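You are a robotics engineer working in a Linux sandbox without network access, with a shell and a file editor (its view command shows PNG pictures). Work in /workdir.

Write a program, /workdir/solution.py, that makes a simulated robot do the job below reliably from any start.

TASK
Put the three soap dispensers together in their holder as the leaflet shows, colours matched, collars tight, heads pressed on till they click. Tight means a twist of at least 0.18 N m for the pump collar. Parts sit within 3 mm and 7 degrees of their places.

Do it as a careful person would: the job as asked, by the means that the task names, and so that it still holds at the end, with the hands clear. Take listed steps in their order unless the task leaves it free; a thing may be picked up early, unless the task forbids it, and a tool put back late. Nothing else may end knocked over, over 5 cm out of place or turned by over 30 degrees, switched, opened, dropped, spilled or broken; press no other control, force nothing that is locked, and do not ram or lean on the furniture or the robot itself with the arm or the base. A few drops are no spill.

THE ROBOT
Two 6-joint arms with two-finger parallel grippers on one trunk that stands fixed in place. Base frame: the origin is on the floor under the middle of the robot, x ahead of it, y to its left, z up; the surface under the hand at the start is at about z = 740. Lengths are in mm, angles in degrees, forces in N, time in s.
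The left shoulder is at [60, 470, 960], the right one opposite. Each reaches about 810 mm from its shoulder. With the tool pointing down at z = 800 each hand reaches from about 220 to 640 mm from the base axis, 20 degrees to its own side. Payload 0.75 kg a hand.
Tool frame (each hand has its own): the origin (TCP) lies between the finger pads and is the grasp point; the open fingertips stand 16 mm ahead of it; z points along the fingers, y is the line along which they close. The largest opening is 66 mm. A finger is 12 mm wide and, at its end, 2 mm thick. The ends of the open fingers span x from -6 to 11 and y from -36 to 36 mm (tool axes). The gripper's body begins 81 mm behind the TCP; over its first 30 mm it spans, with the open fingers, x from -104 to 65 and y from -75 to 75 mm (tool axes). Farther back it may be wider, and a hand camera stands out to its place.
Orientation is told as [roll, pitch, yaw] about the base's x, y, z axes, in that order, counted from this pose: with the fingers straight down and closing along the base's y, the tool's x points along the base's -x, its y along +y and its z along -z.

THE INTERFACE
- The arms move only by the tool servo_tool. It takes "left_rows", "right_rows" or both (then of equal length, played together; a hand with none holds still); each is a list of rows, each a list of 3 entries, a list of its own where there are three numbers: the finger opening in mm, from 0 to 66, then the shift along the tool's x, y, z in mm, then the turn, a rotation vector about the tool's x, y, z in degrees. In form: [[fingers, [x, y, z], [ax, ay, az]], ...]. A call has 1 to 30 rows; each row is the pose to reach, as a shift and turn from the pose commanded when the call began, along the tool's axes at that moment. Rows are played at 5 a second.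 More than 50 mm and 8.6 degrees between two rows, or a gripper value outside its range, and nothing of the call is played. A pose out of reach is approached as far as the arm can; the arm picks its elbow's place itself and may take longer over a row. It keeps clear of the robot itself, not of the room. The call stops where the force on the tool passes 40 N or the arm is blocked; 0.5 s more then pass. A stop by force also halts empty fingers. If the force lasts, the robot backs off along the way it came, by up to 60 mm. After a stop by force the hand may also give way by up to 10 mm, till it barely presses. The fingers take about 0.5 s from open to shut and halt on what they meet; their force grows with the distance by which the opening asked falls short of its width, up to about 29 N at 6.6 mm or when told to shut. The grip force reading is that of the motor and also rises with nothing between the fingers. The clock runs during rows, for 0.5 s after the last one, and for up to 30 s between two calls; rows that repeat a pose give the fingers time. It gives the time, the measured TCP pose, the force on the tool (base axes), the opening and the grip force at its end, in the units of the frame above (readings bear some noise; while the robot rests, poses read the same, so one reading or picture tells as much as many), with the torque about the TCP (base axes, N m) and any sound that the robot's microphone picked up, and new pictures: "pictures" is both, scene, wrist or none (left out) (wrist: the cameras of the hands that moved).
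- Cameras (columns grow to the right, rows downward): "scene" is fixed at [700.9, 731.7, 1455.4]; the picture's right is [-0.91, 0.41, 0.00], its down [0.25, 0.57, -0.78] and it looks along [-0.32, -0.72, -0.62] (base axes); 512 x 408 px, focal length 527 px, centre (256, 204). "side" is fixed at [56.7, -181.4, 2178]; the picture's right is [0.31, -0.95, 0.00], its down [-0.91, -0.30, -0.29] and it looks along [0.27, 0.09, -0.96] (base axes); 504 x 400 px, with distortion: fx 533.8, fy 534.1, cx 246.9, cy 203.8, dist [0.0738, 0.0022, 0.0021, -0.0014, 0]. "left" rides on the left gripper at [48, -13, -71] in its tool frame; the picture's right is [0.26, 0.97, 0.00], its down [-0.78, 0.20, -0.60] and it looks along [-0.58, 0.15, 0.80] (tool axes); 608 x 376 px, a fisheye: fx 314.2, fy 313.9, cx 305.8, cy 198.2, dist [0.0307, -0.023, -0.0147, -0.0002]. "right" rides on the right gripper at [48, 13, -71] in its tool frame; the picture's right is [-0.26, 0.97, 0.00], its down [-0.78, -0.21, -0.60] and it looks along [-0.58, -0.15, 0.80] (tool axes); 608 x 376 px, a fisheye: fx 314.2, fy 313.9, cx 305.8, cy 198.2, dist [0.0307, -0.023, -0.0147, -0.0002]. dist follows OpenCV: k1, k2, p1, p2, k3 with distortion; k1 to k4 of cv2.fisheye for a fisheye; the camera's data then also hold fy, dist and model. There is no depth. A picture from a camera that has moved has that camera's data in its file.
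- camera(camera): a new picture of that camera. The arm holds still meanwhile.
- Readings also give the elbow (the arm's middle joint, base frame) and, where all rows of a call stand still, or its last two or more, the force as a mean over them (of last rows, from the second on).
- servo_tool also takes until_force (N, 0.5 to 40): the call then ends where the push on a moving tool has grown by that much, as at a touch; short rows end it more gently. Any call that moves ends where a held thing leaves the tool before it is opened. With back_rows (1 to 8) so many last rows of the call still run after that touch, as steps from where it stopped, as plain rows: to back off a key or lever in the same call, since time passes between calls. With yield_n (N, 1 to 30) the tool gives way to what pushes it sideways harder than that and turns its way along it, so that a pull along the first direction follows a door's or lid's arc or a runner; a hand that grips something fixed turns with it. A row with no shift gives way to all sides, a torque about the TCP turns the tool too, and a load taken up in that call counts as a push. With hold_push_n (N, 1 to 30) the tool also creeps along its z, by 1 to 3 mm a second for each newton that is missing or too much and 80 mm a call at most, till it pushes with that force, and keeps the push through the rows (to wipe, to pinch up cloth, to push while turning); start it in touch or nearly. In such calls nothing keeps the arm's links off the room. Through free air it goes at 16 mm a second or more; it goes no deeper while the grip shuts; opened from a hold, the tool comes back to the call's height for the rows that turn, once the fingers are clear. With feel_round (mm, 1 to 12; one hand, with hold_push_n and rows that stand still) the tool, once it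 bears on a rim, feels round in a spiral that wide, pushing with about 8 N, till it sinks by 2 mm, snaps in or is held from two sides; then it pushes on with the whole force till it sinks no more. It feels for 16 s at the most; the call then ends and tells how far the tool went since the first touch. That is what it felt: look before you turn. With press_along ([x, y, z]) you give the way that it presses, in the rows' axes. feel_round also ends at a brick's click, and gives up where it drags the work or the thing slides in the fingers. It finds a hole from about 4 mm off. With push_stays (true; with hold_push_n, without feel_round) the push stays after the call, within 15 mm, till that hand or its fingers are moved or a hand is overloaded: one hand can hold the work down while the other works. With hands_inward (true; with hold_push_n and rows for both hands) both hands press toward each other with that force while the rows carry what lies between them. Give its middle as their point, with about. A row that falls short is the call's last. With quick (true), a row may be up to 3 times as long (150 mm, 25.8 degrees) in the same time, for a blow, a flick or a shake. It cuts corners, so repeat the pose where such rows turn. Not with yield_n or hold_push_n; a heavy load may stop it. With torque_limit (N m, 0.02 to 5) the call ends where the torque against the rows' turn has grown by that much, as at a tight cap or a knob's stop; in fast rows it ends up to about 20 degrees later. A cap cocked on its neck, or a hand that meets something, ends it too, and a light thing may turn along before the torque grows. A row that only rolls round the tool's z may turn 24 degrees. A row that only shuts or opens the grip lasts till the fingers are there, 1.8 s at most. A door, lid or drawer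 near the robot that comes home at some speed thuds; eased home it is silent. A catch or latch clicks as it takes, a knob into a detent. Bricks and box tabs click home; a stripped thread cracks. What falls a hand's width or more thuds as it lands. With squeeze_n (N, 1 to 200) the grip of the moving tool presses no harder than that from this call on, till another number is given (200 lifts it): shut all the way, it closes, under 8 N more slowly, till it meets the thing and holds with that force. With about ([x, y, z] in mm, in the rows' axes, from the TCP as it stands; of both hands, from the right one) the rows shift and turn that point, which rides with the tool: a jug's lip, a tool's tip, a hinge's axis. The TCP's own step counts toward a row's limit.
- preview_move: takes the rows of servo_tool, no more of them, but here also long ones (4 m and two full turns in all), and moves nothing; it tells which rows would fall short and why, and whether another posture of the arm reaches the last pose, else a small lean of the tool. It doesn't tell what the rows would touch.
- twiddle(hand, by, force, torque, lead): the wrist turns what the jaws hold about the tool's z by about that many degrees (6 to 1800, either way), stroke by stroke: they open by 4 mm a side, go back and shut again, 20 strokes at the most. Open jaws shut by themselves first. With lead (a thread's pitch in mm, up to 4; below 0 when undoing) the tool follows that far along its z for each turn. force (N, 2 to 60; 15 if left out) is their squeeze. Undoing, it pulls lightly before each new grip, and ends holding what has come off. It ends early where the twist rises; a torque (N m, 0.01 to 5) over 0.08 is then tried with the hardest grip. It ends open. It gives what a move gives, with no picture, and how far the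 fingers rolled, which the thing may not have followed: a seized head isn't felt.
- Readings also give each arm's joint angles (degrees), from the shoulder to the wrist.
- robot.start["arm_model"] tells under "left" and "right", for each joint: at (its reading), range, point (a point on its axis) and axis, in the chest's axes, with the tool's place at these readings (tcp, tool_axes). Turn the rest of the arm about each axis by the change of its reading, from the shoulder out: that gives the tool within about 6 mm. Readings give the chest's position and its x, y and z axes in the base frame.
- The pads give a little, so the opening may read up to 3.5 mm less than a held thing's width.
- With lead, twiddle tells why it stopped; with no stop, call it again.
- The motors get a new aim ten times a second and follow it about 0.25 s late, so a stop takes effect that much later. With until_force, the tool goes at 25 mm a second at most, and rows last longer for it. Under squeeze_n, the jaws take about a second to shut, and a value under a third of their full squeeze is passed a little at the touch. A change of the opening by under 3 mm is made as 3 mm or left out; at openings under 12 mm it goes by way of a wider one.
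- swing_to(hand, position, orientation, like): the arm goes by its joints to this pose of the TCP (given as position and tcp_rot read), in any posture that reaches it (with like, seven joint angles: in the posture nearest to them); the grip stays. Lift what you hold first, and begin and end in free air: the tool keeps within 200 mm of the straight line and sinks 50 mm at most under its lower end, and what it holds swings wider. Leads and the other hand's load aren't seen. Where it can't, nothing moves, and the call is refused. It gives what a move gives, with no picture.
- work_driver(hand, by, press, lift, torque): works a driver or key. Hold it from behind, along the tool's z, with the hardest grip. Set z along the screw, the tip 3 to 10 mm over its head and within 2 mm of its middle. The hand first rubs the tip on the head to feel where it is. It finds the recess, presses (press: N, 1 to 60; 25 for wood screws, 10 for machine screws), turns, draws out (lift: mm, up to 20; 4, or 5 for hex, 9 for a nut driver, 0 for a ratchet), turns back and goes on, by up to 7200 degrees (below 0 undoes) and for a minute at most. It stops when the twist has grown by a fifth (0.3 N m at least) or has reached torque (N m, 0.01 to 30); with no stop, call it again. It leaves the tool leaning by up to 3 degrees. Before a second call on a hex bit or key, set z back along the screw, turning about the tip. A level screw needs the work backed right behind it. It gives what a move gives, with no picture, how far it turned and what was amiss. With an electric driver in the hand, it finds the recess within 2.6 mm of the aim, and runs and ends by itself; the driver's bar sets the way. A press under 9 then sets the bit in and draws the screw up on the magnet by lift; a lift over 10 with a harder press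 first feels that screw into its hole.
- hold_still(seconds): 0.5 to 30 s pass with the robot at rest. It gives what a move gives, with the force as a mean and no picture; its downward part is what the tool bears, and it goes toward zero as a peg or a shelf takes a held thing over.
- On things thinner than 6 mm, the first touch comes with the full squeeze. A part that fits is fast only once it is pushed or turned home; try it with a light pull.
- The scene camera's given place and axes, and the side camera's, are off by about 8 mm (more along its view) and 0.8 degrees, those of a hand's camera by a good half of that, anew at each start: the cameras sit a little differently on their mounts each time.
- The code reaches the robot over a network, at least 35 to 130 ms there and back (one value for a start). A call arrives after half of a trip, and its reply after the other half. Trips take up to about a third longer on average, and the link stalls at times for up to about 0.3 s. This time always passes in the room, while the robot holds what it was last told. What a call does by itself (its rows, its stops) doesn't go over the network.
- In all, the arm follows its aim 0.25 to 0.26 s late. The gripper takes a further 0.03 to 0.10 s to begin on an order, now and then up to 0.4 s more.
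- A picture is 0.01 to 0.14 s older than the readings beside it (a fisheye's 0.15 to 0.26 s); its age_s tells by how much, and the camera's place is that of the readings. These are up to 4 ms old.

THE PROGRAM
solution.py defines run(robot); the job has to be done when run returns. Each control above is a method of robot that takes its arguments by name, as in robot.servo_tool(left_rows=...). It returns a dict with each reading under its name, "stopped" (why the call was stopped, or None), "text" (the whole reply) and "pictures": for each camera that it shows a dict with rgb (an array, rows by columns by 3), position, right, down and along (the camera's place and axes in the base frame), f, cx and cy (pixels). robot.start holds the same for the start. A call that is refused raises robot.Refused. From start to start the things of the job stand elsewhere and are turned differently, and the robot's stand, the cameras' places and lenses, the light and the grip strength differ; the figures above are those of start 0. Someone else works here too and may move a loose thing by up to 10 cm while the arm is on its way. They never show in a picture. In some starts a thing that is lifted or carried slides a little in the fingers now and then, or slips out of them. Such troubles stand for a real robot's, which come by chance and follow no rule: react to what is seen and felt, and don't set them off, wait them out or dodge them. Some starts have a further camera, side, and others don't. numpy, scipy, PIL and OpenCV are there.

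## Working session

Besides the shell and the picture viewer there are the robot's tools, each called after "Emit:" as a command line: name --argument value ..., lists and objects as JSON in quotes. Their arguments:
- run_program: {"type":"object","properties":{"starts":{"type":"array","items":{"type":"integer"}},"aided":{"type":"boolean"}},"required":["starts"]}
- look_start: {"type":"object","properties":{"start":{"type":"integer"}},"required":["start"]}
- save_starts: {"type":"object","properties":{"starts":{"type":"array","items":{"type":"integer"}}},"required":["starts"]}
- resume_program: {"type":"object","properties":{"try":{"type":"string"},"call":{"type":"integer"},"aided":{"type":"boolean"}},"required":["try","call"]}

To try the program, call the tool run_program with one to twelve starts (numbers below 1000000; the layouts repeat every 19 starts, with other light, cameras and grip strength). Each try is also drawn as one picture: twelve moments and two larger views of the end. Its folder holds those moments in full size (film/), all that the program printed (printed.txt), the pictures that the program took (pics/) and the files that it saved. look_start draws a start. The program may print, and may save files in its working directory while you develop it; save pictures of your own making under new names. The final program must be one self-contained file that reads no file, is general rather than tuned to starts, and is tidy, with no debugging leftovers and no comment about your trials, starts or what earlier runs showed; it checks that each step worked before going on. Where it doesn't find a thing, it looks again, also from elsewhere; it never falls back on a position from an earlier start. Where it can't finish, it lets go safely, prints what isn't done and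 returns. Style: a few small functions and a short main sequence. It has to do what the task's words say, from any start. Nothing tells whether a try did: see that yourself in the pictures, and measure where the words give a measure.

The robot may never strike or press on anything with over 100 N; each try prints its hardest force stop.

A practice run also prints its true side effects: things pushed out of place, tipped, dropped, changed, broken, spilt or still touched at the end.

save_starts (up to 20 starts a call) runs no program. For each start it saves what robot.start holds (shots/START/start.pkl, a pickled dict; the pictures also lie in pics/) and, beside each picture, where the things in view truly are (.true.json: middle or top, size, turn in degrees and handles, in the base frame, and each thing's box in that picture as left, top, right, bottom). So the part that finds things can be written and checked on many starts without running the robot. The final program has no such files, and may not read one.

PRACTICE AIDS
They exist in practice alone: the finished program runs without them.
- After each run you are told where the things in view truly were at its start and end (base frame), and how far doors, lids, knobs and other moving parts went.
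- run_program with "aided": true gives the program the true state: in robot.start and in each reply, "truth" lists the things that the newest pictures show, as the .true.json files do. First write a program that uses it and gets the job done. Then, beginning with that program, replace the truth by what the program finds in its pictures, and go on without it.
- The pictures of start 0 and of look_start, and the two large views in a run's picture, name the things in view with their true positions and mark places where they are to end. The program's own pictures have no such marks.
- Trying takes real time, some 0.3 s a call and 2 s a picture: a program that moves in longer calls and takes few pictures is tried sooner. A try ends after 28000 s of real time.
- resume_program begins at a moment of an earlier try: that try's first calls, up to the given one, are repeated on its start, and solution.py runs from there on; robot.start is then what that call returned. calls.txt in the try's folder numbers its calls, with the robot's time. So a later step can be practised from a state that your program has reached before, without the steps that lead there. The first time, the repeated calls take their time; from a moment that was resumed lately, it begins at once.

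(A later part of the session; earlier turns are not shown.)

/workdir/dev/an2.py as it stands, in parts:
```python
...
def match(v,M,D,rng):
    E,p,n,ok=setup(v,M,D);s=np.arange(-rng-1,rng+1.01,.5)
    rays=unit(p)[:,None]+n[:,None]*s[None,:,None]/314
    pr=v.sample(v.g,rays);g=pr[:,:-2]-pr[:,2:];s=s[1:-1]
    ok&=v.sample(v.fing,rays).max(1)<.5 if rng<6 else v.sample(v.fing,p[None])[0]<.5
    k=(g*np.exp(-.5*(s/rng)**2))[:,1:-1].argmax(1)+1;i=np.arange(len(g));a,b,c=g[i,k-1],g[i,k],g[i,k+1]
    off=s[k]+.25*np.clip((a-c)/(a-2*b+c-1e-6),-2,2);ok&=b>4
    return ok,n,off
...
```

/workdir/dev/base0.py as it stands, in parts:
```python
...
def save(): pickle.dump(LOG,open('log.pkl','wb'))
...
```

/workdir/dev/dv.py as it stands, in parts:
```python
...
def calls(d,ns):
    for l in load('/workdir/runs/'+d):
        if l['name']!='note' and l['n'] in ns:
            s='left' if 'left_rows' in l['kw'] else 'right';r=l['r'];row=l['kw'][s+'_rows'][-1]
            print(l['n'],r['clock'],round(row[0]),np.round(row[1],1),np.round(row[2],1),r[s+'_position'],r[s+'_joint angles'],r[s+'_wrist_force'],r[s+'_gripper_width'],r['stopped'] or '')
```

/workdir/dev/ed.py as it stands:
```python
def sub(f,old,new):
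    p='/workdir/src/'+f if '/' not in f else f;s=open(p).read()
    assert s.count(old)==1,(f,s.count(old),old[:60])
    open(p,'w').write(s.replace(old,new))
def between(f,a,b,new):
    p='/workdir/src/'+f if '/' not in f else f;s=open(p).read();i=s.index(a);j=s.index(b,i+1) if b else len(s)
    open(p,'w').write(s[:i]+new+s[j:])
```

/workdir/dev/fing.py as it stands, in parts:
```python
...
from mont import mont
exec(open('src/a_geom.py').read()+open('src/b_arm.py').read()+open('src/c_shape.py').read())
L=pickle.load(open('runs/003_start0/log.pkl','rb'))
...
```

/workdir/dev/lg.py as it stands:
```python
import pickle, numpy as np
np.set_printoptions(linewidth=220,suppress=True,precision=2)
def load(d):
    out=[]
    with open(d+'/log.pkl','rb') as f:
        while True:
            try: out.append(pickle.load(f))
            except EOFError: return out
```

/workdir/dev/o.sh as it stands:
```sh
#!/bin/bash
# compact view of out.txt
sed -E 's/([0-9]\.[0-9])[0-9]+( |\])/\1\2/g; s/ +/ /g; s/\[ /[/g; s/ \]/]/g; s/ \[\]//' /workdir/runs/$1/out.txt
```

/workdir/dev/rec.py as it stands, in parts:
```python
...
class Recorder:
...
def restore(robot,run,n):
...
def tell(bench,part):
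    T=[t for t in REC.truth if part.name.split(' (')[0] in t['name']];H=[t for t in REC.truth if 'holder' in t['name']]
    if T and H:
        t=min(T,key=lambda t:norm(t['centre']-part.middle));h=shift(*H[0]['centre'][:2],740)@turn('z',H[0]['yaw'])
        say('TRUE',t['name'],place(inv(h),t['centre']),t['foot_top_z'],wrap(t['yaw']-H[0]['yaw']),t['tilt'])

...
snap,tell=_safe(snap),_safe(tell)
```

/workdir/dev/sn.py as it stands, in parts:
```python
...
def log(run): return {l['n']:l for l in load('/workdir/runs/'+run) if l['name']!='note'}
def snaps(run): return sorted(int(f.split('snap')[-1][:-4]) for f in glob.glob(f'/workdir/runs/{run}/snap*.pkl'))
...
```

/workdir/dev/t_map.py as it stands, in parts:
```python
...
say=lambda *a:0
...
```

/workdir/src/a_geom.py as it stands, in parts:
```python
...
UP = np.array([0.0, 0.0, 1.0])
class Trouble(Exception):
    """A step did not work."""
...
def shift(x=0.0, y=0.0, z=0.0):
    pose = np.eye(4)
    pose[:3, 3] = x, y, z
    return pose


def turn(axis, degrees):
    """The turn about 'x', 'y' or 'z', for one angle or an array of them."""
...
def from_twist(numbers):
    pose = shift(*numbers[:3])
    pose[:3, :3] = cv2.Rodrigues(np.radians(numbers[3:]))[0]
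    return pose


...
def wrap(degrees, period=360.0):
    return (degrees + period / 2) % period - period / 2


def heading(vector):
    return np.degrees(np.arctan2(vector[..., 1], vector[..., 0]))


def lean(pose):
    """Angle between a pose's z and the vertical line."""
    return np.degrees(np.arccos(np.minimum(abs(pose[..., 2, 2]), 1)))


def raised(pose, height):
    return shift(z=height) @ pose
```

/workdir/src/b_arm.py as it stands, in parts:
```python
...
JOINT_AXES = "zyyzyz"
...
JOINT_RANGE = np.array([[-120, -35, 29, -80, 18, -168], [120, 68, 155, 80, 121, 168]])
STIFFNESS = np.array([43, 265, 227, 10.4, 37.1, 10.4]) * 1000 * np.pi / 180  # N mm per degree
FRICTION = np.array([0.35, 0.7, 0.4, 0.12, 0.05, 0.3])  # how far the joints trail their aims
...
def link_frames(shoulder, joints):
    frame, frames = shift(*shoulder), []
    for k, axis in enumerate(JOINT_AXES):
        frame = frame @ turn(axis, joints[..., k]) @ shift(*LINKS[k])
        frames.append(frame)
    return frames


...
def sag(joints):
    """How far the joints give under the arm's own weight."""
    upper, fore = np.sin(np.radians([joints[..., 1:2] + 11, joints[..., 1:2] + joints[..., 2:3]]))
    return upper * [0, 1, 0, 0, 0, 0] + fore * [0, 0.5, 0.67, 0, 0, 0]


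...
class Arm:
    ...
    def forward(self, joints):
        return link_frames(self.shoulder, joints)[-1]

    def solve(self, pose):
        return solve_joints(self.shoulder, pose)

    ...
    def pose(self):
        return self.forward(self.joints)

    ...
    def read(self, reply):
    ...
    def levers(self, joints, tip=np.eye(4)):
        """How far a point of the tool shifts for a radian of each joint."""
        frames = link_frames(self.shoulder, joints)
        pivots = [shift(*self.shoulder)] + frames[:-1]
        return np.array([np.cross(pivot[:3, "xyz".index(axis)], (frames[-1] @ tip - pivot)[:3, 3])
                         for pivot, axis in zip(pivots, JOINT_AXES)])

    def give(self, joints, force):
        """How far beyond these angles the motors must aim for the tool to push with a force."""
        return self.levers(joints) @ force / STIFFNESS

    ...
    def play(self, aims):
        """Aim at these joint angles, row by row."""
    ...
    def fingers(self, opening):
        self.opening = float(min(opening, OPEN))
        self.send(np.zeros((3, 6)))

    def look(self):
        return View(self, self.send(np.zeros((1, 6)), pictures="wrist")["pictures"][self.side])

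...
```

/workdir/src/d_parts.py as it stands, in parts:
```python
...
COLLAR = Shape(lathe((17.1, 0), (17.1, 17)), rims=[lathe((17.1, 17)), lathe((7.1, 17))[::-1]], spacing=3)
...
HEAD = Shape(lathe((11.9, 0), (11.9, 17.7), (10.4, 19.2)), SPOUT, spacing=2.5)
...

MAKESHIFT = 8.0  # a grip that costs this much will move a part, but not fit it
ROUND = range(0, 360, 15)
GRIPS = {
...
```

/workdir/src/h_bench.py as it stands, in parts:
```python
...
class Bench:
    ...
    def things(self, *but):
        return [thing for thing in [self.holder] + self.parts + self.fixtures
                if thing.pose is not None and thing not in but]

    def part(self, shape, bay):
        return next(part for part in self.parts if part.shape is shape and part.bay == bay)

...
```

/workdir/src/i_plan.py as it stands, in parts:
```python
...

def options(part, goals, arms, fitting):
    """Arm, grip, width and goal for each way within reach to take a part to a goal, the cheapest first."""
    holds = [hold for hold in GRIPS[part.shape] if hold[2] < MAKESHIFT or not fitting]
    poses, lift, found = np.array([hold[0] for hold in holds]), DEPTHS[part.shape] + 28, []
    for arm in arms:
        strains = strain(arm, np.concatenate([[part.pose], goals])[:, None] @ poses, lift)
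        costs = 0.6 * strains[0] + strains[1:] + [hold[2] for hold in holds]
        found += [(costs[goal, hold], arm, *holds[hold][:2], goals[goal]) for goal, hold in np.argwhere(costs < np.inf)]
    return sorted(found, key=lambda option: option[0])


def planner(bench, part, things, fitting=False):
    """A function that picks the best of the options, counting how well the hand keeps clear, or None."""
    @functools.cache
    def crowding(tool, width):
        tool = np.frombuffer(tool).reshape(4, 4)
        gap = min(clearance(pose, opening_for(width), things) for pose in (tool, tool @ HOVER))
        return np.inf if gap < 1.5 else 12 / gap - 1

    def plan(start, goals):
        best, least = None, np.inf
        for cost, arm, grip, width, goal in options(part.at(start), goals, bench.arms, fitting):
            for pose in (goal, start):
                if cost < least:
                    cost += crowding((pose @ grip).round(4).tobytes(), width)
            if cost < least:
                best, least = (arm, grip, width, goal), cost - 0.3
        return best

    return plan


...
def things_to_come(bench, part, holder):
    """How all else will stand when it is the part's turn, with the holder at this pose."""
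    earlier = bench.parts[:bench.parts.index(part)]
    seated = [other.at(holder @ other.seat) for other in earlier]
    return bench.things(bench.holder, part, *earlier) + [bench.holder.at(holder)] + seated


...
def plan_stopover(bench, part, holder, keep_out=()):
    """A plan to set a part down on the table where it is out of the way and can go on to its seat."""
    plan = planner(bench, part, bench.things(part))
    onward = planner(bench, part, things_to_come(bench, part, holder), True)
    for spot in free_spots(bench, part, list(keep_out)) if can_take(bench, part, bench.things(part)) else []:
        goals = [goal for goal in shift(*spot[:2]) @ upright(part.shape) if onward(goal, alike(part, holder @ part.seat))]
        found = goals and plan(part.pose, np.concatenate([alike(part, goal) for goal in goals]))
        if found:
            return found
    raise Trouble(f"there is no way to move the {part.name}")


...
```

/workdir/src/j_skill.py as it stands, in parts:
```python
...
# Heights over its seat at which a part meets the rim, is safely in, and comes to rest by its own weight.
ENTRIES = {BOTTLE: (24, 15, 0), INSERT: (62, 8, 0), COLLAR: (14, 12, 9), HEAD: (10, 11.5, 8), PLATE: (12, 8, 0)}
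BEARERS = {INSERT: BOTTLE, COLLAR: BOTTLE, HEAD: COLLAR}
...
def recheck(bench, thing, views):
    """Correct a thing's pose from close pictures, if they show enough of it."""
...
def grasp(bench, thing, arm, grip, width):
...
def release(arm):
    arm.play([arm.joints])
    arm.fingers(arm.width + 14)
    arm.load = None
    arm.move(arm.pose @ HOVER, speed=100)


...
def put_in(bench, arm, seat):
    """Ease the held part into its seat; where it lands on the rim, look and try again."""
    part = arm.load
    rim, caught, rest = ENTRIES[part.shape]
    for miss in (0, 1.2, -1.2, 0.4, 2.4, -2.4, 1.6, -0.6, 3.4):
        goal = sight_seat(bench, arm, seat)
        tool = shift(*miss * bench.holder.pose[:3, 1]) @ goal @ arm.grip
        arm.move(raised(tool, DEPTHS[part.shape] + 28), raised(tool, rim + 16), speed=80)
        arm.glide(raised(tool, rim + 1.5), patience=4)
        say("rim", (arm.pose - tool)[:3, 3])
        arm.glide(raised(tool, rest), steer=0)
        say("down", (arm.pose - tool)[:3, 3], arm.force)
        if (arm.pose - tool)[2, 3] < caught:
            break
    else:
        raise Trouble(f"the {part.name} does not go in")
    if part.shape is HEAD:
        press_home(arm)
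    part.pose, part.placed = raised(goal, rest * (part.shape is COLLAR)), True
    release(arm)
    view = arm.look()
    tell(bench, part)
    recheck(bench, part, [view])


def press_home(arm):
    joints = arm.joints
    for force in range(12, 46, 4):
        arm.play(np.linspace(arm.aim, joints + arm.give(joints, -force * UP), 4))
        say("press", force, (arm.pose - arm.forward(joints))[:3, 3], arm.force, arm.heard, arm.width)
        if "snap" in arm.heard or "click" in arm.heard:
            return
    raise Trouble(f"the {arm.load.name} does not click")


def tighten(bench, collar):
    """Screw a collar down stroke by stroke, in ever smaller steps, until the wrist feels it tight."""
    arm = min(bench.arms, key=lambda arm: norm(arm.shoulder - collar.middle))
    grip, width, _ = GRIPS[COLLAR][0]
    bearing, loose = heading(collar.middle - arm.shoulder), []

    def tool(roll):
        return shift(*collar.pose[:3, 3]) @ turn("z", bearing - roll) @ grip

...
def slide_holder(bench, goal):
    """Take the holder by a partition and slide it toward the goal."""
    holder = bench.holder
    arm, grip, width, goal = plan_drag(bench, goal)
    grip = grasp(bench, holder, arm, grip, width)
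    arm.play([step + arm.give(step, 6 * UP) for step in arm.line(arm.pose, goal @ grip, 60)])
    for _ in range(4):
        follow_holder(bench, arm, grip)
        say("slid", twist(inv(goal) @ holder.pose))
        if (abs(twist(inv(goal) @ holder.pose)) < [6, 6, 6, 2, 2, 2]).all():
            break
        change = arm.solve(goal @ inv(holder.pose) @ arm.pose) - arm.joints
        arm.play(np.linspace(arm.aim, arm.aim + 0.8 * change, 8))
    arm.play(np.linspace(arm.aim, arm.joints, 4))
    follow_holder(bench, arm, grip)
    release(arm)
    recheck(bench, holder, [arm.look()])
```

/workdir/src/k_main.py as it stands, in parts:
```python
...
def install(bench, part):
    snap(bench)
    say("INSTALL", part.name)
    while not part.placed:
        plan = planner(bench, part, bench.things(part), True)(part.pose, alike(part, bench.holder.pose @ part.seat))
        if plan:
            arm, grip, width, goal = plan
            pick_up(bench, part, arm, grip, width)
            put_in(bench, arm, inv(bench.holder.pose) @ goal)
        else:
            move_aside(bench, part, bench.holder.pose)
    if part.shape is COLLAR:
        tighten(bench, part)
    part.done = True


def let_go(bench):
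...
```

View /workdir/v/a.png

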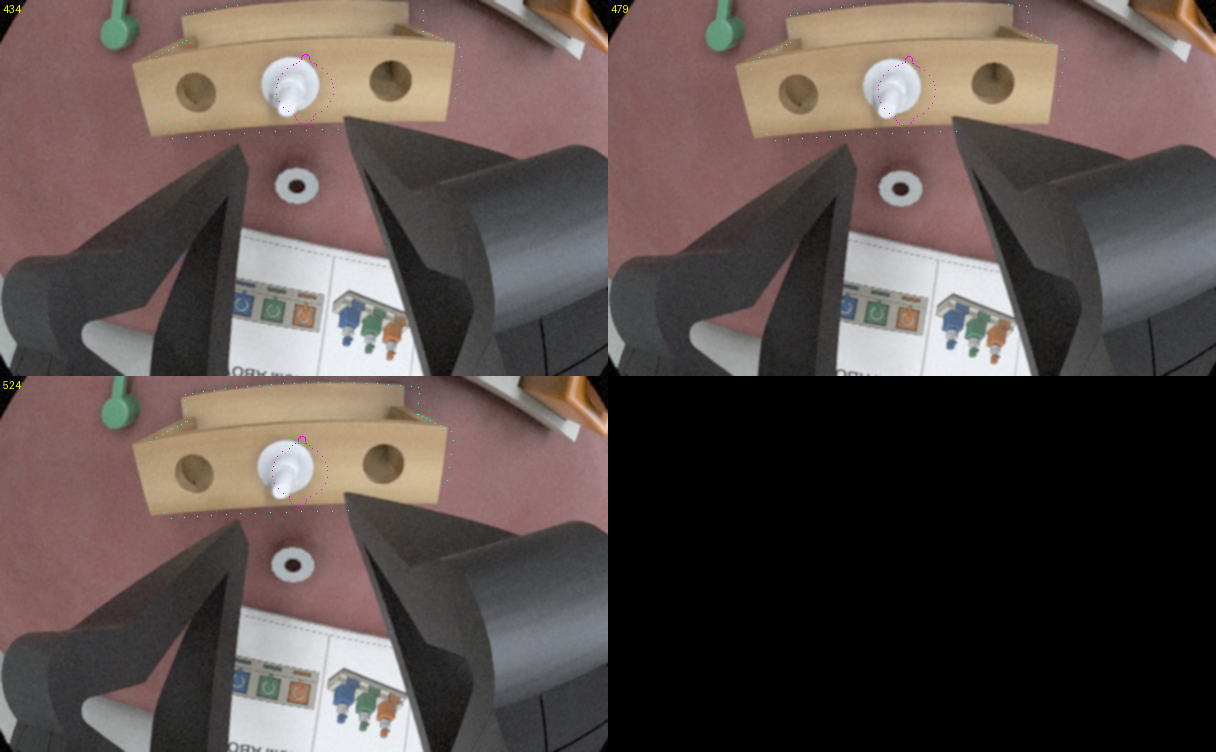

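```bash
cd /workdir && cat > dev/hd.py <<'E'
import sys,glob,re
for r in sys.argv[1:]:
  for f in sorted(glob.glob(f'/workdir/runs/{r}*/out.txt')):
    on=False;out='';last=''
    for l in open(f):
        l=re.sub(r'\s+',' ',re.sub(r'\[ +','[',l)).replace(' ]',']').replace('-0. ','0 ').replace('0. ','0 ').replace('-0.]','0]').replace('0.]','0]');w=l.split(' ');t=' '.join(w[3:])
        if w[2]=='INSTALL': on='head' in l;out+=f'\n{f.split("/")[3]} {w[0]}] '*on
        elif on and w[2]=='grasp': out+=w[3][0]+w[4][:2]+' '
        elif on and w[2]=='press': last=t
        elif on and w[2]=='down': out+='d'+t.split(']')[0].split()[-1]+' '
        elif on and w[2]=='TRUE': out+=last+'=> '+t[t.index('['):]
        elif on and w[2]=='recheck' and last: out+='seen '+w[-3]+w[-2];last=''
    print(out,end='')
E
python dev/hd.py 018 019 021
```

```text
018_start0 [704] r20 d8.6 24 [-5.2 -0.1 -8.8] [8.5 7.9 18.9] snap 22.6 => [-80.4 4.4 132.] [861.0, 883.0] 1.0 3 seen 0.2]0.83
018_start0 [741] l10 d10.2 24 [-2.9 2.7 -11.2] [4.2 -3. 14.2] snap 22.6 => [1. 2.7 133.] [861.0, 885.0] 4.0 6 seen -0.3]0.88
018_start0 [782] r0. d8.4 32 [-0.9 -2.5 -8.4] [2.2 4.2 17.6] snap 22.6 => [79.7 4.1 132.] [861.0, 882.0] -1.0 2 seen -1.7]0.91
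018_start16 [790] r10 d9.5 28 [0.5 -2.7 -8.1] [1.4 8.8 20.7] snap 22.4 => [-78.7 4.2 131.] [858.0, 883.0] 4.0 7 seen 3.9]0.73
018_start16 [829] r10 d8.5 28 [-2.5 -4.1 -7.6] [5.5 5.9 17.4] snap 22.4 => [-0.3 3. 132.] [861.0, 882.0] 0.0 2 seen -1.3]0.91
018_start16 [866] r0. d8.3 32 [-0.6 -1.7 -8.1] [2.3 3.3 16.7] snap 22.7 => [79.9 5. 132.] [862.0, 881.0] 1.0 1 seen 0.6]0.91
018_start5 [681] r0. d8.7 32 [-2.4 -0.7 -8.7] [-2.3 -1.8 21.1] snap 22.2 => [-79.9 2.4 131.] [862.0, 881.0] 1.0 1 seen -0.2]0.91
018_start5 [718] r0. d8.6 36 [-2.6 -0.5 -9.4] [5.6 2.4 20.9] snap 22.6 => [0.4 1.4 131.] [860.0, 882.0] 2.0 4 seen 1.3]0.9
018_start5 [753] r0. d8.5 32 [-2.2 -1.1 -8.3] [3. 0.9 15.5] snap 22.9 => [80.9 4. 132.] [862.0, 881.0] 1.0 1 seen -0.7]0.92
021_start12 [723] r10 d6.9 28 [-0.2 -3. -7.7] [7.8 8.9 19.5] snap 22.3 => [-79.1 2.6 132.] [862.0, 882.0] 0.0 1 seen -0.1]0.83
021_start12 [759] r30 d8.4 20 [-8.7 -0.6 -7.1] [4.7 -0.8 19.5] snap 23.0 => [-2.1 3. 133.] [861.0, 886.0] -4.0 8 seen 0.1]0.88
021_start12 [794] r49 d8.6 12 [0.5 -9.6 -6.4] [-0.2 4.8 15.5] snap 22.3 => [79. 2.4 131.] [859.0, 883.0] -1.0 7 seen 1.]0.86
021_start14 [831] r0. d7.1 28 [0.7 -0.9 -8.8] [3.8 2.7 16.4] snap 22.5 => [-79.7 2.9 132.] [862.0, 882.0] -1.0 2 seen -0.9]0.88
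021_start14 [866] r30 d8.5 24 [-6.8 -4.4 -7.9] [1.6 4.2 17.7] snap 22.8 => [-1.4 3.3 132.] [861.0, 884.0] -2.0 4 seen -3.]0.88
021_start14 [899] l0. r30 d8.5 24 [-7.2 -2.7 -6.8] [5.2 6.8 15.1] snap 22.8 => [79.8 3.2 133.] [861.0, 885.0] 1.0 7 seen -2.5]0.87
021_start15 [856] r0. d8.2 32 [-1.1 -1.2 -11.6] [3.2 6.5 18.3] snap 21.9 => [-79.2 3.2 132.] [862.0, 882.0] 8.0 1 seen 8.3]0.96
021_start15 [897] l40 d9. 
021_start4 [838] r10 d8.1 32 [-2.8 -1.4 -9.6] [7.3 9.5 20.4] snap 22.1 => [-79. 3.4 132.] [861.0, 882.0] -2.0 2 seen -3.6]0.81
021_start4 [877] r0. d8.4 28 [-0.7 -1.1 -9.2] [5.8 7.7 16.6] snap 22.4 => [-1. 2. 132.] [861.0, 883.0] -1.0 2 seen -0.9]0.91
021_start4 [913] r0. d8.6 36 [-2.9 -1.7 -9.3] [3.1 2.7 19.6] snap 22.4 => [80 1.6 132.] [862.0, 881.0] 0.0 1 seen -0.1]0.88
021_start6 [691] r0. d8.4 28 [-1.4 -1. -8.8] [-0.8 -0.1 15.9] snap 22.4 => [-80.6 3.4 131.] [862.0, 881.0] 0.0 1 seen -0.6]0.96
021_start6 [731] r0. d8.7 28 [-2.8 -1.5 -8.8] [0.2 2.4 14.7] snap 22.4 => [-0.7 3.5 132.] [862.0, 882.0] -3.0 1 seen -3.7]0.91
021_start6 [766] r0. d7.9 32 [-2.3 -1.3 -7.6] [3.4 4.4 16.] snap 22.3 => [81.3 3.8 132.] [862.0, 881.0] 1.0 1 seen 0.6]0.96
```

```bash
cd /workdir && ls runs/021_start12 | grep -v snap; cat > dev/end.py <<'E'
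"""last true poses of all parts in the holder's frame: python dev/end.py RUN.."""
import sys,glob,os;sys.path.insert(0,'/workdir/dev')
from lg import load
import numpy as np
for r in sys.argv[1:]:
  for d in sorted(glob.glob(f'/workdir/runs/{r}*')):
    last={}
    for l in load(d):
        if l['name']!='note':
            for t in l['r'].get('truth') or []:
                if 'head' in t['name']: last.setdefault(t['name'],[]).append((l['n'],t['tilt'],t['yaw'],t['foot_top_z']))
    print(d,[(k[:3],v[-1]) for k,v in last.items()])
E
python dev/end.py 021_start12 021_start14 018_start0
```

```text
calls.txt
film
film.png
log.pkl
out.txt
pics
printed.txt
solution.py
/workdir/runs/021_start12 [('ora', (1009, 1, -91.0, [862.0, 881.0])), ('gre', (1009, 4, -95.0, [862.0, 883.0])), ('blu', (1009, 4, -92.0, [860.0, 882.0]))]
/workdir/runs/021_start14 [('ora', (1127, 1, -81.0, [862.0, 881.0])), ('gre', (1127, 2, -82.0, [862.0, 883.0])), ('blu', (1127, 5, -79.0, [861.0, 885.0]))]
/workdir/runs/018_start0 [('ora', (929, 1, -114.0, [862.0, 882.0])), ('gre', (929, 3, -111.0, [862.0, 883.0])), ('blu', (929, 2, -116.0, [862.0, 882.0]))]
```

```bash
cd /workdir && cat > dev/t_stiff.py <<'E'
exec(open('/workdir/dev/sn.py').read())
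import re
D=[]
for run in sys.argv[1:]:
    L=log(run);B=restore(None,run,snaps(run)[0]);A={a.side:a for a in B.arms};cmd={}
    for a in B.arms: a.read(L[0]['r']);cmd[a.side]=a.forward(a.motors-sag(a.motors))
    pr={int(m[1]):int(m[2]) for m in re.finditer(r'\[(\d+) \d+\] press (\d+)',open(f'/workdir/runs/{run}/out.txt').read())}
    for n in sorted(L)[1:]:
        l=L[n];s='left' if 'left_rows' in l['kw'] else 'right';a=A[s];a.read(l['r']);r=l['kw'][s+'_rows'][-1]
        cmd[s]=cmd[s]@from_twist(np.r_[r[1],r[2]])
        if l['r']['stopped']: cmd[s]=a.forward(a.motors-sag(a.motors))
        q=a.solve(cmd[s]);d=q+sag(a.motors)-a.motors
        if n in pr and 'snap' not in a.heard:
            fr=link_frames(a.shoulder,a.motors);pv=[shift(*a.shoulder)]+fr[:-1];ax=np.array([p[:3,'xyz'.index(k)] for p,k in zip(pv,JOINT_AXES)])
            D.append(np.r_[d,-(a.levers(a.motors)@a.force/1000+ax@a.torque),pr[n],lean(a.pose),a.force,a.torque])
D=np.array(D);np.save('/tmp/stiff.npy',D)
for j in range(6):
    k=np.polyfit(D[:,j],D[:,6+j],1);print(j,'kp',k[0]*57.3,'off',k[1],'corr',np.corrcoef(D[:,j],D[:,6+j])[0,1],'range',D[:,j].min(),D[:,j].max())
print(D[D[:,13]>25])
E
python dev/t_stiff.py 018_start0 018_start5 018_start16 021_start{4,6,12,14,15}
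```

```text
0 kp 75.53611255684378 off 0.0492019460803984 corr 0.82735090612307 range -1.3181758438893638 1.3458222749501942
1 kp 151.46214999558381 off 2.6220112686377157 corr 0.8030793572288333 range 0.17204931175765914 5.072303633605458
2 kp 22.443115253775364 off 3.841212088994201 corr 0.1768756649716816 range -3.2365568808298306 2.6456318680501383
3 kp 48.882863955037905 off -0.02577960853636103 corr 0.9033212364368167 range -1.9075795789069367 2.0983282531870913
4 kp 42.26541379022124 off 0.2093935296517237 corr 0.5344117796735023 range -0.33298342300631134 4.192575542991818
5 kp 0.48227102925359416 off 0.00013412897742030164 corr 0.0857273695930127 range -1.7042391610918377 0.389827841562024
[[ 0.91  0.92  1.47  1.82 -0.24  0.13  1.95  6.69  3.25  1.85 -0.72  0.06 12.   25.9   2.5  -3.2  13.6  -0.13 -0.14  0.04]
 [-0.56  0.92  1.04  0.78  1.02 -0.78 -0.33  4.49  4.78  0.28  1.86  0.12 12.   28.37  3.    4.    8.3   0.15 -0.21  0.13]
 [-0.56  1.31  1.36  0.28  0.92 -0.63 -0.42  5.52  4.85  0.09  1.7  -0.04 16.   27.58  1.1   2.6  10.8   0.23 -0.18 -0.01]
 [-0.6   1.75  1.64  0.76  1.19 -1.02 -0.48  7.17  6.59  0.14  2.34 -0.03 20.   27.26  2.3   4.   14.    0.31 -0.16  0.04]
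 [-0.7   1.11  0.75  0.6   0.97 -1.41 -0.43  4.08  3.74 -0.16  1.4  -0.05 12.   28.45  0.6   1.9   8.6   0.24 -0.22 -0.03]
 [-0.76  1.32  1.11  0.76  1.12 -1.39 -0.47  5.33  5.4  -0.08  2.02  0.01 16.   27.85  2.3   3.4  11.2   0.17 -0.28 -0.01]
 [-0.91  1.69  1.51  1.11  1.28 -1.7  -0.07  6.88  6.83 -0.06  2.49 -0.02 20.   27.45  3.5   3.1  14.7   0.28 -0.24  0.01]
 [-1.16  4.12 -3.14 -1.08  3.5  -1.12 -1.65  8.04  4.18 -1.42  0.24  0.01 12.   36.65  0.7   4.   12.3  -0.11 -0.16 -0.02]
 [-1.32  5.07 -3.24 -1.91  4.19 -1.13 -1.34 11.9   8.32 -2.1   2.57 -0.06 16.   36.04  6.   -7.   17.1   0.05 -0.14  0.01]]
```

```bash
cd /workdir && python - <<'E'
import numpy as np
D=np.load('/tmp/stiff.npy');g=np.cumsum(D[:,12]==12);E=D.copy()
for k in set(g): E[g==k]-=D[g==k].mean(0)
ok=D[:,13]<33
for j in range(6):
    x,y=E[ok,j],E[ok,6+j];print(j,(x@y/(x@x)*57.3).round(1),(y@y/(x@y)*57.3).round(1),np.corrcoef(x,y)[0,1].round(2),x.std().round(2))
for f in range(12,36,4): m=(D[:,12]==f)&(D[:,13]<6);print(f,D[m,14:17].mean(0).round(1),D[m,16].std().round(1))
E
```

```text
0 34.9 795.0 0.21 0.08
1 250.2 276.0 0.95 0.44
2 203.0 319.8 0.8 0.36
3 24.1 97.5 0.5 0.13
4 137.6 346.1 0.63 0.16
5 -1.3 -937.9 -0.04 0.05
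12 [-0.3 -0.2  7. ] 1.0
16 [-0.1  0.7  9.3] 0.7
20 [ 2.   2.2 13. ] 1.2
24 [ 0.6  0.6 15.9] 0.7
28 [ 0.8  1.  17.9] 2.0
32 [ 2.   1.2 20.3] 0.2
```

```bash
cd /workdir && grep -h "TRUE.*plate" runs/0{18,19,21}*/out.txt | sed -E 's/ +/ /g' | awk '{$1="";$2="";$3="";$4="";$5="";$6="";print}' | paste - - -; grep -c "ASIDE" runs/0{18,19,21}*/out.txt | tr '\n' ' '; grep -h "ASIDE" runs/0{18,19,21}*/out.txt | awk '{print $4,$5}' | sed 's/(.*//' | sort | uniq -c; python - <<'E'
import glob,re,collections,numpy as np
S=collections.defaultdict(list)
for f in glob.glob('/workdir/runs/0*/out.txt'):
    if int(f.split('/')[3][:3])<18: continue
    for l in open(f):
        m=re.match(r'\[\d+ \d+\] recheck ([a-z ]+).*\] ([\d.]+)$',l)
        if m: S[m[1]].append(float(m[2]))
        m=re.match(r'\[\d+ \d+\] unseen ([a-z ]+)',l)
        if m: S['unseen '+m[1]].append(0)
for k,v in S.items(): print(k,len(v),sorted(v)[:12])
E
```

```text
      [-80.7 -37.6 27. ] [750.0, 784.0] 0.0 0	      [ -1. -38. 27.] [750.0, 784.0] -180.0 0	      [ 79.5 -38. 27. ] [750.0, 784.0] -180.0 0
      [-79. -38. 27.] [750.0, 784.0] -179.0 0	      [ 0.2 -37.1 27. ] [750.0, 784.0] 1.0 0	      [-79.7 -37.9 27. ] [750.0, 784.0] 0.0 0
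      [ 0. -38.1 27. ] [750.0, 784.0] -180.0 0	      [ 80.2 -36.9 27. ] [750.0, 784.0] -179.0 0	      [-81. -38.2 28. ] [750.0, 786.0] 0.0 3
      [-77.1 -36.9 38. ] [760.0, 796.0] -2.0 6	      [-81. -38.2 28. ] [750.0, 786.0] -1.0 3	      [-81. -38.2 27. ] [750.0, 784.0] -1.0 0
      [ -0.9 -35.2 33. ] [756.0, 791.0] 0.0 14	      [-78. -35.5 38. ] [760.0, 796.0] -180.0 14	      [-80.7 -37.1 28. ] [750.0, 785.0] -180.0 5
      [-80.4 -34. 33. ] [755.0, 792.0] -180.0 13	      [-80.7 -37.1 27. ] [750.0, 784.0] -180.0 0	      [ -1.4 -38.3 28. ] [750.0, 786.0] -180.0 4
      [ 0.5 -37.9 31. ] [753.0, 788.0] -180.0 2	      [ -0.4 -38.1 31. ] [754.0, 789.0] -180.0 1	      [ -0.4 -38.1 27. ] [750.0, 784.0] -180.0 0
      [-79.3 -38.4 27. ] [750.0, 784.0] -180.0 0	      [ 0.7 -38. 27. ] [750.0, 784.0] -180.0 0	      [ 79.7 -38.6 27. ] [750.0, 784.0] -179.0 0
      [-80.7 -37.5 27. ] [750.0, 784.0] 0.0 0	      [ 0.3 -38.6 27. ] [750.0, 784.0] -180.0 0	      [ 79.5 -38.4 27. ] [750.0, 784.0] -180.0 0
      [-80.7 -38.6 27. ] [750.0, 784.0] 0.0 0	      [ -0.7 -38. 27. ] [750.0, 784.0] -180.0 0	      [ 79.3 -38.4 27. ] [750.0, 784.0] 0.0 0
      [-80. -37.8 27. ] [750.0, 784.0] 0.0 0	      [ 0.8 -38.1 27. ] [750.0, 784.0] -179.0 0	      [ 80.6 -38. 27. ] [750.0, 784.0] -179.0 0
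runs/018_start0/out.txt:3 runs/018_start16/out.txt:1 runs/018_start2/out.txt:3 runs/018_start5/out.txt:5 runs/019_start16/out.txt:1 runs/019_start3/out.txt:3 runs/021_start1/out.txt:2 runs/021_start11/out.txt:4 runs/021_start12/out.txt:3 runs/021_start14/out.txt:5 runs/021_start15/out.txt:6 runs/021_start4/out.txt:4 runs/021_start6/out.txt:2 runs/021_start8/out.txt:0       3 bottle 
     13 collar 
      8 name plate
     18 pump head
bottle  158 [0.24, 0.27, 0.59, 0.65, 0.67, 0.71, 0.71, 0.73, 0.74, 0.75, 0.75, 0.76]
holder  163 [0.06, 0.09, 0.86, 0.88, 0.88, 0.89, 0.91, 0.91, 0.92, 0.92, 0.92, 0.93]
collar  145 [0.0, 0.01, 0.06, 0.67, 0.69, 0.7, 0.7, 0.72, 0.73, 0.73, 0.73, 0.74]
pump head  97 [0.0, 0.0, 0.73, 0.81, 0.83, 0.83, 0.86, 0.87, 0.88, 0.88, 0.88, 0.88]
unseen holder 9 [0, 0, 0, 0, 0, 0, 0, 0, 0]
pump insert  74 [0.24, 0.27, 0.35, 0.93, 0.94, 0.95, 0.97, 0.97, 0.97, 0.97, 0.97, 0.97]
name plate  65 [0.74, 0.76, 0.76, 0.8, 0.81, 0.81, 0.83, 0.83, 0.86, 0.88, 0.88, 0.9]
unseen collar  1 [0]
unseen bottle  1 [0]
```

```bash
cd /workdir && cat > /tmp/e.py <<'E'
exec(open('/workdir/dev/ed.py').read())
sub('b_arm.py','[43, 265, 227, 10.4, 37.1, 10.4]','[75, 265, 240, 50, 140, 50]')
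sub('d_parts.py','''MAKESHIFT = 8.0  # a grip that costs this much will move a part, but not fit it
''','''STRAIGHT = 0.1  # a grip that costs less than this is from straight above
MAKESHIFT = 8.0  # a grip that costs this much will move a part, but not fit it
''')
sub('i_plan.py','def options(part, goals, arms, fitting):','def options(part, goals, arms, dearest):')
sub('i_plan.py','if hold[2] < MAKESHIFT or not fitting]','if hold[2] < dearest]')
sub('i_plan.py','def planner(bench, part, things, fitting=False):','def planner(bench, part, things, dearest=np.inf):')
sub('i_plan.py','bench.arms, fitting):','bench.arms, dearest):')
sub('i_plan.py','things_to_come(bench, part, holder), True)','things_to_come(bench, part, holder), MAKESHIFT)')
sub('k_main.py','bench.things(part), True)','bench.things(part), MAKESHIFT)')
sub('k_main.py','''        tighten(bench, part)
''','''        tighten(bench, part)
    if part.shape is HEAD:
        press_on(bench, part)
''')
sub('j_skill.py','COLLAR: (14, 12, 9)','COLLAR: (14, 17, 9)')
sub('j_skill.py','''    if part.shape is HEAD:
        press_home(arm)
    part.pose, part.placed = raised(goal, rest * (part.shape is COLLAR)), True''','''    part.pose, part.placed = raised(goal, rest), True''')
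sub('j_skill.py','''    arm.play([arm.joints])
    arm.fingers(arm.width + 14)''','''    arm.play(np.linspace(arm.aim, arm.joints, 4))
    arm.fingers(arm.width + 14)''')
between('j_skill.py','def press_home','def tighten','''def aim_spout(bench, head):
    """Take a head that sits on its stem from straight above and turn its spout to the front; returns the arm."""
    spin = wrap(heading(bench.holder.pose[:3, 0]) - heading(head.pose[:3, 0]))
    plan = planner(bench, head, bench.things(head), STRAIGHT)(head.pose, [head.pose @ turn("z", spin)])
    if not plan:
        raise Trouble(f"the {head.name} cannot be taken from above")
    arm, grip, width, _ = plan
    grasp(bench, head, arm, grip, width)
    spin = wrap(heading(bench.holder.pose[:3, 0]) - heading(head.pose[:3, 0]))
    say("spin", spin)
    arm.play(np.linspace(arm.aim, arm.aim - [0, 0, 0, 0, 0, spin], 3 + int(abs(spin) / 7)))
    say("spun", arm.torque)
    return arm


def press_on(bench, head):
    arm = aim_spout(bench, head)
    joints = arm.joints
    for force in range(12, 50, 4):
        arm.play(np.linspace(arm.aim, joints + arm.give(joints, -force * UP), 4))
        say("press", force, (arm.pose - arm.forward(joints))[:3, 3], arm.force, arm.heard, arm.width)
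        if "snap" in arm.heard or "click" in arm.heard:
            break
    else:
        raise Trouble(f"the {head.name} does not click")
    head.pose = raised(head.pose, -ENTRIES[HEAD][2])
    release(arm)
    view = arm.look()
    tell(bench, head)
    recheck(bench, head, [view])


''')
E
python /tmp/e.py; cat > dev/x_a.py <<'E'
def run(robot):
    robot=Recorder(robot);bench=restore(robot,'021_start15',897)
    h=bench.part(HEAD,'orange');arm=aim_spout(bench,h);release(arm);v=arm.look();tell(bench,h);recheck(bench,h,[v])
    for b in ('green','blue'): install(bench,bench.part(HEAD,b))
E
dev/mk.sh /dev/null; python dev/mock.py 020_start11 | tail -5; dev/mk.sh dev/x_a.py
```

```text
775 1124 INSTALL name plate (green)
775 1124 ASIDE name plate (green) [360.  60. 740.   0.   0.  75.]
828 1202 INSTALL name plate (blue)
828 1202 ASIDE name plate (blue) [360.  60. 740.   0.   0.  75.]
Not done: nothing
```

Emit:
resume_program --try "021_start15" --call 897 --aided true

```text
start 15: the program ran to its end; ended at 1665 s after 129 calls; force stops 0; side effects: none; picture: runs/022_start15/film.png
truly, at the start (base frame, mm): cream holder middle [432.0, 74.0, 757.0], turned 174.0 degrees; orange bottle middle [516.0, 388.0, 785.0], turned -10.0 degrees; pump insert middle [505.0, -181.0, 803.0], turned 73.0 degrees; orange name plate middle [385.0, 193.0, 761.0], turned -89.0 degrees; green bottle middle [573.0, 230.0, 785.0], turned 79.0 degrees; pump insert middle [492.0, -224.0, 803.0], turned 73.0 degrees; green name plate middle [383.0, 325.0, 761.0], turned -89.0 degrees; blue bottle middle [330.0, -41.0, 785.0], turned 14.0 degrees; pump insert middle [478.0, -267.0, 803.0], turned 73.0 degrees; blue name plate middle [384.0, 259.0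, 761.0], turned -89.0 degrees; pump collar middle [621.0, 52.0, 748.0], turned 3.0 degrees; orange pump head middle [375.0, -210.0, 749.0], turned -136.0 degrees; pump collar middle [393.0, -112.0, 748.0], turned -119.0 degrees; green pump head middle [411.0, -30.0, 749.0], turned -112.0 degrees; pump collar middle [616.0, -68.0, 748.0], turned -62.0 degrees; blue pump head middle [626.0, -293.0, 749.0], turned -46.0 degrees
truly, at the end (base frame, mm): cream holder middle [365.0, -118.0, 757.0], turned -92.0 degrees; orange bottle middle [381.0, -39.0, 795.0], turned -94.0 degrees; pump insert middle [376.0, -198.0, 821.0], turned 86.0 degrees; orange name plate middle [385.0, 193.0, 761.0], turned -89.0 degrees; green bottle middle [378.0, -119.0, 795.0], turned -1.0 degrees; pump insert middle [381.0, -39.0, 821.0], turned 100.0 degrees; green name plate middle [383.0, 325.0, 761.0], turned -89.0 degrees; blue bottle middle [376.0, -198.0, 795.0], turned -2.0 degrees; pump insert middle [378.0, -118.0, 821.0], turned 85.0 degrees; blue name plate middle [384.0, 259.0, 761.0], turned -89.0 degrees; pump collar middle [376.0, -198.0, 837.0], turned -124.0 degrees; orange pump head middle [370.0, -38.0, 872.0], turned -90.0 degrees; pump collar middle [381.0, -39.0, 837.0], turned 24.0 degrees; green pump head middle [367.0, -118.0, 872.0], turned -91.0 degrees; pump collar middle [378.0, -119.0, 837.0], turned -36.0 degrees; blue pump head middle [365.0, -198.0, 871.0], turned -91.0 degrees
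```

```bash
cd /workdir; dev/o.sh 022_start15 | grep -v -e ' g ' -e glided
```

```text
[899 1476] recheck pump head (orange) [-0.5 0.2 -0. 0. -0. -1.7] 0.95
[908 1487] grasp right 0.1 [0.3 -0. 0.1 0.2 0.2 0.1] 22.4
[908 1487] spin -6.63
[909 1489] spun [-0.1 0.1 0.]
[913 1494] TRUE orange pump head [-80.1 2.2 132.] [862.0, 881.0] 2.0 1
[913 1494] recheck pump head (orange) [0.1 -0.3 -0.1 -0. -0. -5.9] 0.95
[913 1494] INSTALL pump head (green)
[917 1510] recheck pump head (green) [-0.2 -0.1 -0.4 -0. 0. -0.1] 0.97
[924 1519] grasp left 40.0 [-0.3 1.2 -0.2 -0.2 -0. -0.1] 23.0
[929 1530] grip [-0.2 0. 0.8 -1. -0.2 -0.5] 0.82
[929 1530] recheck collar (green) [0.1 -1.2 0.3 -0. -0. 0.9] 0.98
[940 1542] rim [-0.1 0.2 9.7]
[943 1546] down [0.7 -0.4 8.7] [-1.9 3.6 4.3]
[947 1551] TRUE green pump head [-0.1 4. 140.] [870.0, 890.0] 0.0 1
[947 1551] recheck pump head (green) [-0.3 1.6 0.3 0. -0. 0.6] 0.99
[951 1564] recheck pump head (green) [-1. -1.5 0.2 0. -0. -1.8] 0.85
[958 1573] grasp right 0.1 [0.7 0.2 0.1 -0. 0.5 0.3] 22.4
[958 1573] spin 1.14
[959 1574] spun [-0.1 0.1 -0.1]
[960 1576] press 12 [-0.2 0.2 -1.] [-2.2 -1. 6.2] 22.4
[961 1577] press 16 [-1. 0.5 -2.5] [1.6 2.2 8.9] 22.4
[962 1578] press 20 [-1.1 0.1 -3.3] [1.3 1.7 13.2] 22.4
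[963 1580] press 24 [-1. 0.5 -4.3] [1.9 2.7 16.8] 22.4
[964 1581] press 28 [-1.3 -1. -8.1] [0.1 -0.5 16.7] snap 22.4
[968 1587] TRUE green pump head [-0.1 2. 132.] [861.0, 882.0] 1.0 2
[968 1587] recheck pump head (green) [0.4 -2.1 -0.1 -0. -0. 1.2] 0.89
[968 1587] INSTALL pump head (blue)
[970 1592] recheck pump head (blue) [-0.5 0.8 -0. -0. -0. -0.] 1.0
[980 1604] grasp right 9.9 [0.1 0.3 0.9 -0. 0.5 0.3] 22.4
[985 1614] grip [-0.3 0.3 -0.1 -0. -0.3 -0.6] 0.91
[985 1614] recheck collar (blue) [-0.4 -0.1 0. -0. -0. 2.6] 0.9
[996 1626] rim [-0.8 0.3 10.7]
[1002 1632] down [0.7 1.8 8.4] [0.3 -1.4 11.1]
[1006 1638] TRUE blue pump head [78.9 3.8 139.] [869.0, 889.0] 0.0 0
[1006 1638] recheck pump head (blue) [-1. 0.5 -0.3 -0. 0. -0.] 0.94
[1008 1642] recheck pump head (blue) [-0. -0.3 -0. 0. -0. -0.8] 0.86
[1015 1650] grasp right 0.1 [0.5 -0.2 -0.3 0.2 0.5 0.3] 22.4
[1015 1650] spin 0.81
[1016 1652] spun [-0. 0.1 -0.1]
[1017 1653] press 12 [-0.8 -0.8 -1.5] [-1.1 0. 6.6] 22.4
[1018 1654] press 16 [-0.9 -0.9 -2.2] [2. 0.2 11.2] 22.4
[1019 1656] press 20 [-0.6 -1. -3.] [3.1 2.4 14.7] 22.4
[1020 1657] press 24 [-0.9 -1.3 -3.5] [0.3 1.3 15.8] 22.4
[1021 1658] press 28 [-1.1 -1.2 -3.8] [0.4 0.8 17.3] 22.4
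[1022 1660] press 32 [-1.3 -1.6 -7.7] [4.1 3.8 17.5] snap 22.4
[1026 1665] TRUE blue pump head [80. 2.8 131.] [862.0, 881.0] 1.0 1
[1026 1665] recheck pump head (blue) [1.1 -0.9 -0. 0. -0. 0.] 0.9
```

```bash
cd /workdir && cat > dev/mv.py <<'E'
"""when did things move without the robot: python dev/mv.py RUN.."""
import sys,glob,re;sys.path.insert(0,'/workdir/dev')
from lg import load
import numpy as np
for r in sys.argv[1:]:
  for d in sorted(glob.glob(f'/workdir/runs/{r}*')):
    txt=open(d+'/out.txt').read()
    ev=re.findall(r'\[(\d+) \d+\] TROUBLE the ([a-z ]+?)(?: \((\w+)\))? is not where',txt)[:1]
    if not ev: continue
    n,name,col=ev[0];print(d,ev[0]);last=None
    for l in load(d):
        if l['name']!='note' and l['n']<=int(n)+45 and l['r'].get('pictures'):
            T=sorted(tuple(map(int,t['centre'][:2])) for t in l['r'].get('truth') or [] if name in t['name'] and (name in('collar','holder','pump insert') or col in t['name']))
            if T!=last and (l['n']>int(n)-60 or last is None): print('  ',l['n'],T)
            last=T
E
python dev/mv.py 018 019 021_start15 021_start4 021_start14 021_start12 021_start6 020_start1 | cut -c1-120 | head -70; python - <<'E'
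import sys;sys.path.insert(0,'/workdir/dev')
from lg import load
L=load('/workdir/runs/022_start15')
for l in L[:6]: print(l['n'],len(l['r'].get('truth') or []),list(l['r']['pictures']))
E
```

```text
/workdir/runs/018_start0 ('91', 'pump head', 'green')
   0 [(307, 66)]
   91 [(272, 109)]
/workdir/runs/018_start2 ('69', 'pump head', 'blue')
   0 [(304, -38)]
   69 [(252, 4)]
/workdir/runs/021_start15 ('69', 'collar', 'orange')
   0 [(393, -112), (616, -68), (621, 52)]
   69 [(411, -176), (616, -68), (621, 52)]
/workdir/runs/021_start4 ('412', 'collar', 'orange')
   0 [(324, 14), (383, -300), (622, -60)]
   412 [(383, -300), (404, 100), (622, -60)]
/workdir/runs/021_start14 ('116', 'holder', '')
   0 [(482, 20)]
   79 [(377, 50)]
   81 [(360, 47)]
   83 [(351, 42)]
   116 [(322, -10)]
/workdir/runs/020_start11 ('244', 'collar', 'blue')
   0 [(271, -161), (347, -274), (577, -169)]
   244 [(276, 55), (518, -12), (577, -169)]
/workdir/runs/020_start12 ('115', 'holder', '')
   0 [(489, 23)]
   112 [(339, -54)]
   115 [(381, -14)]
0 16 ['right']
898 16 []
899 16 ['right']
900 16 []
901 16 []
902 16 []
```

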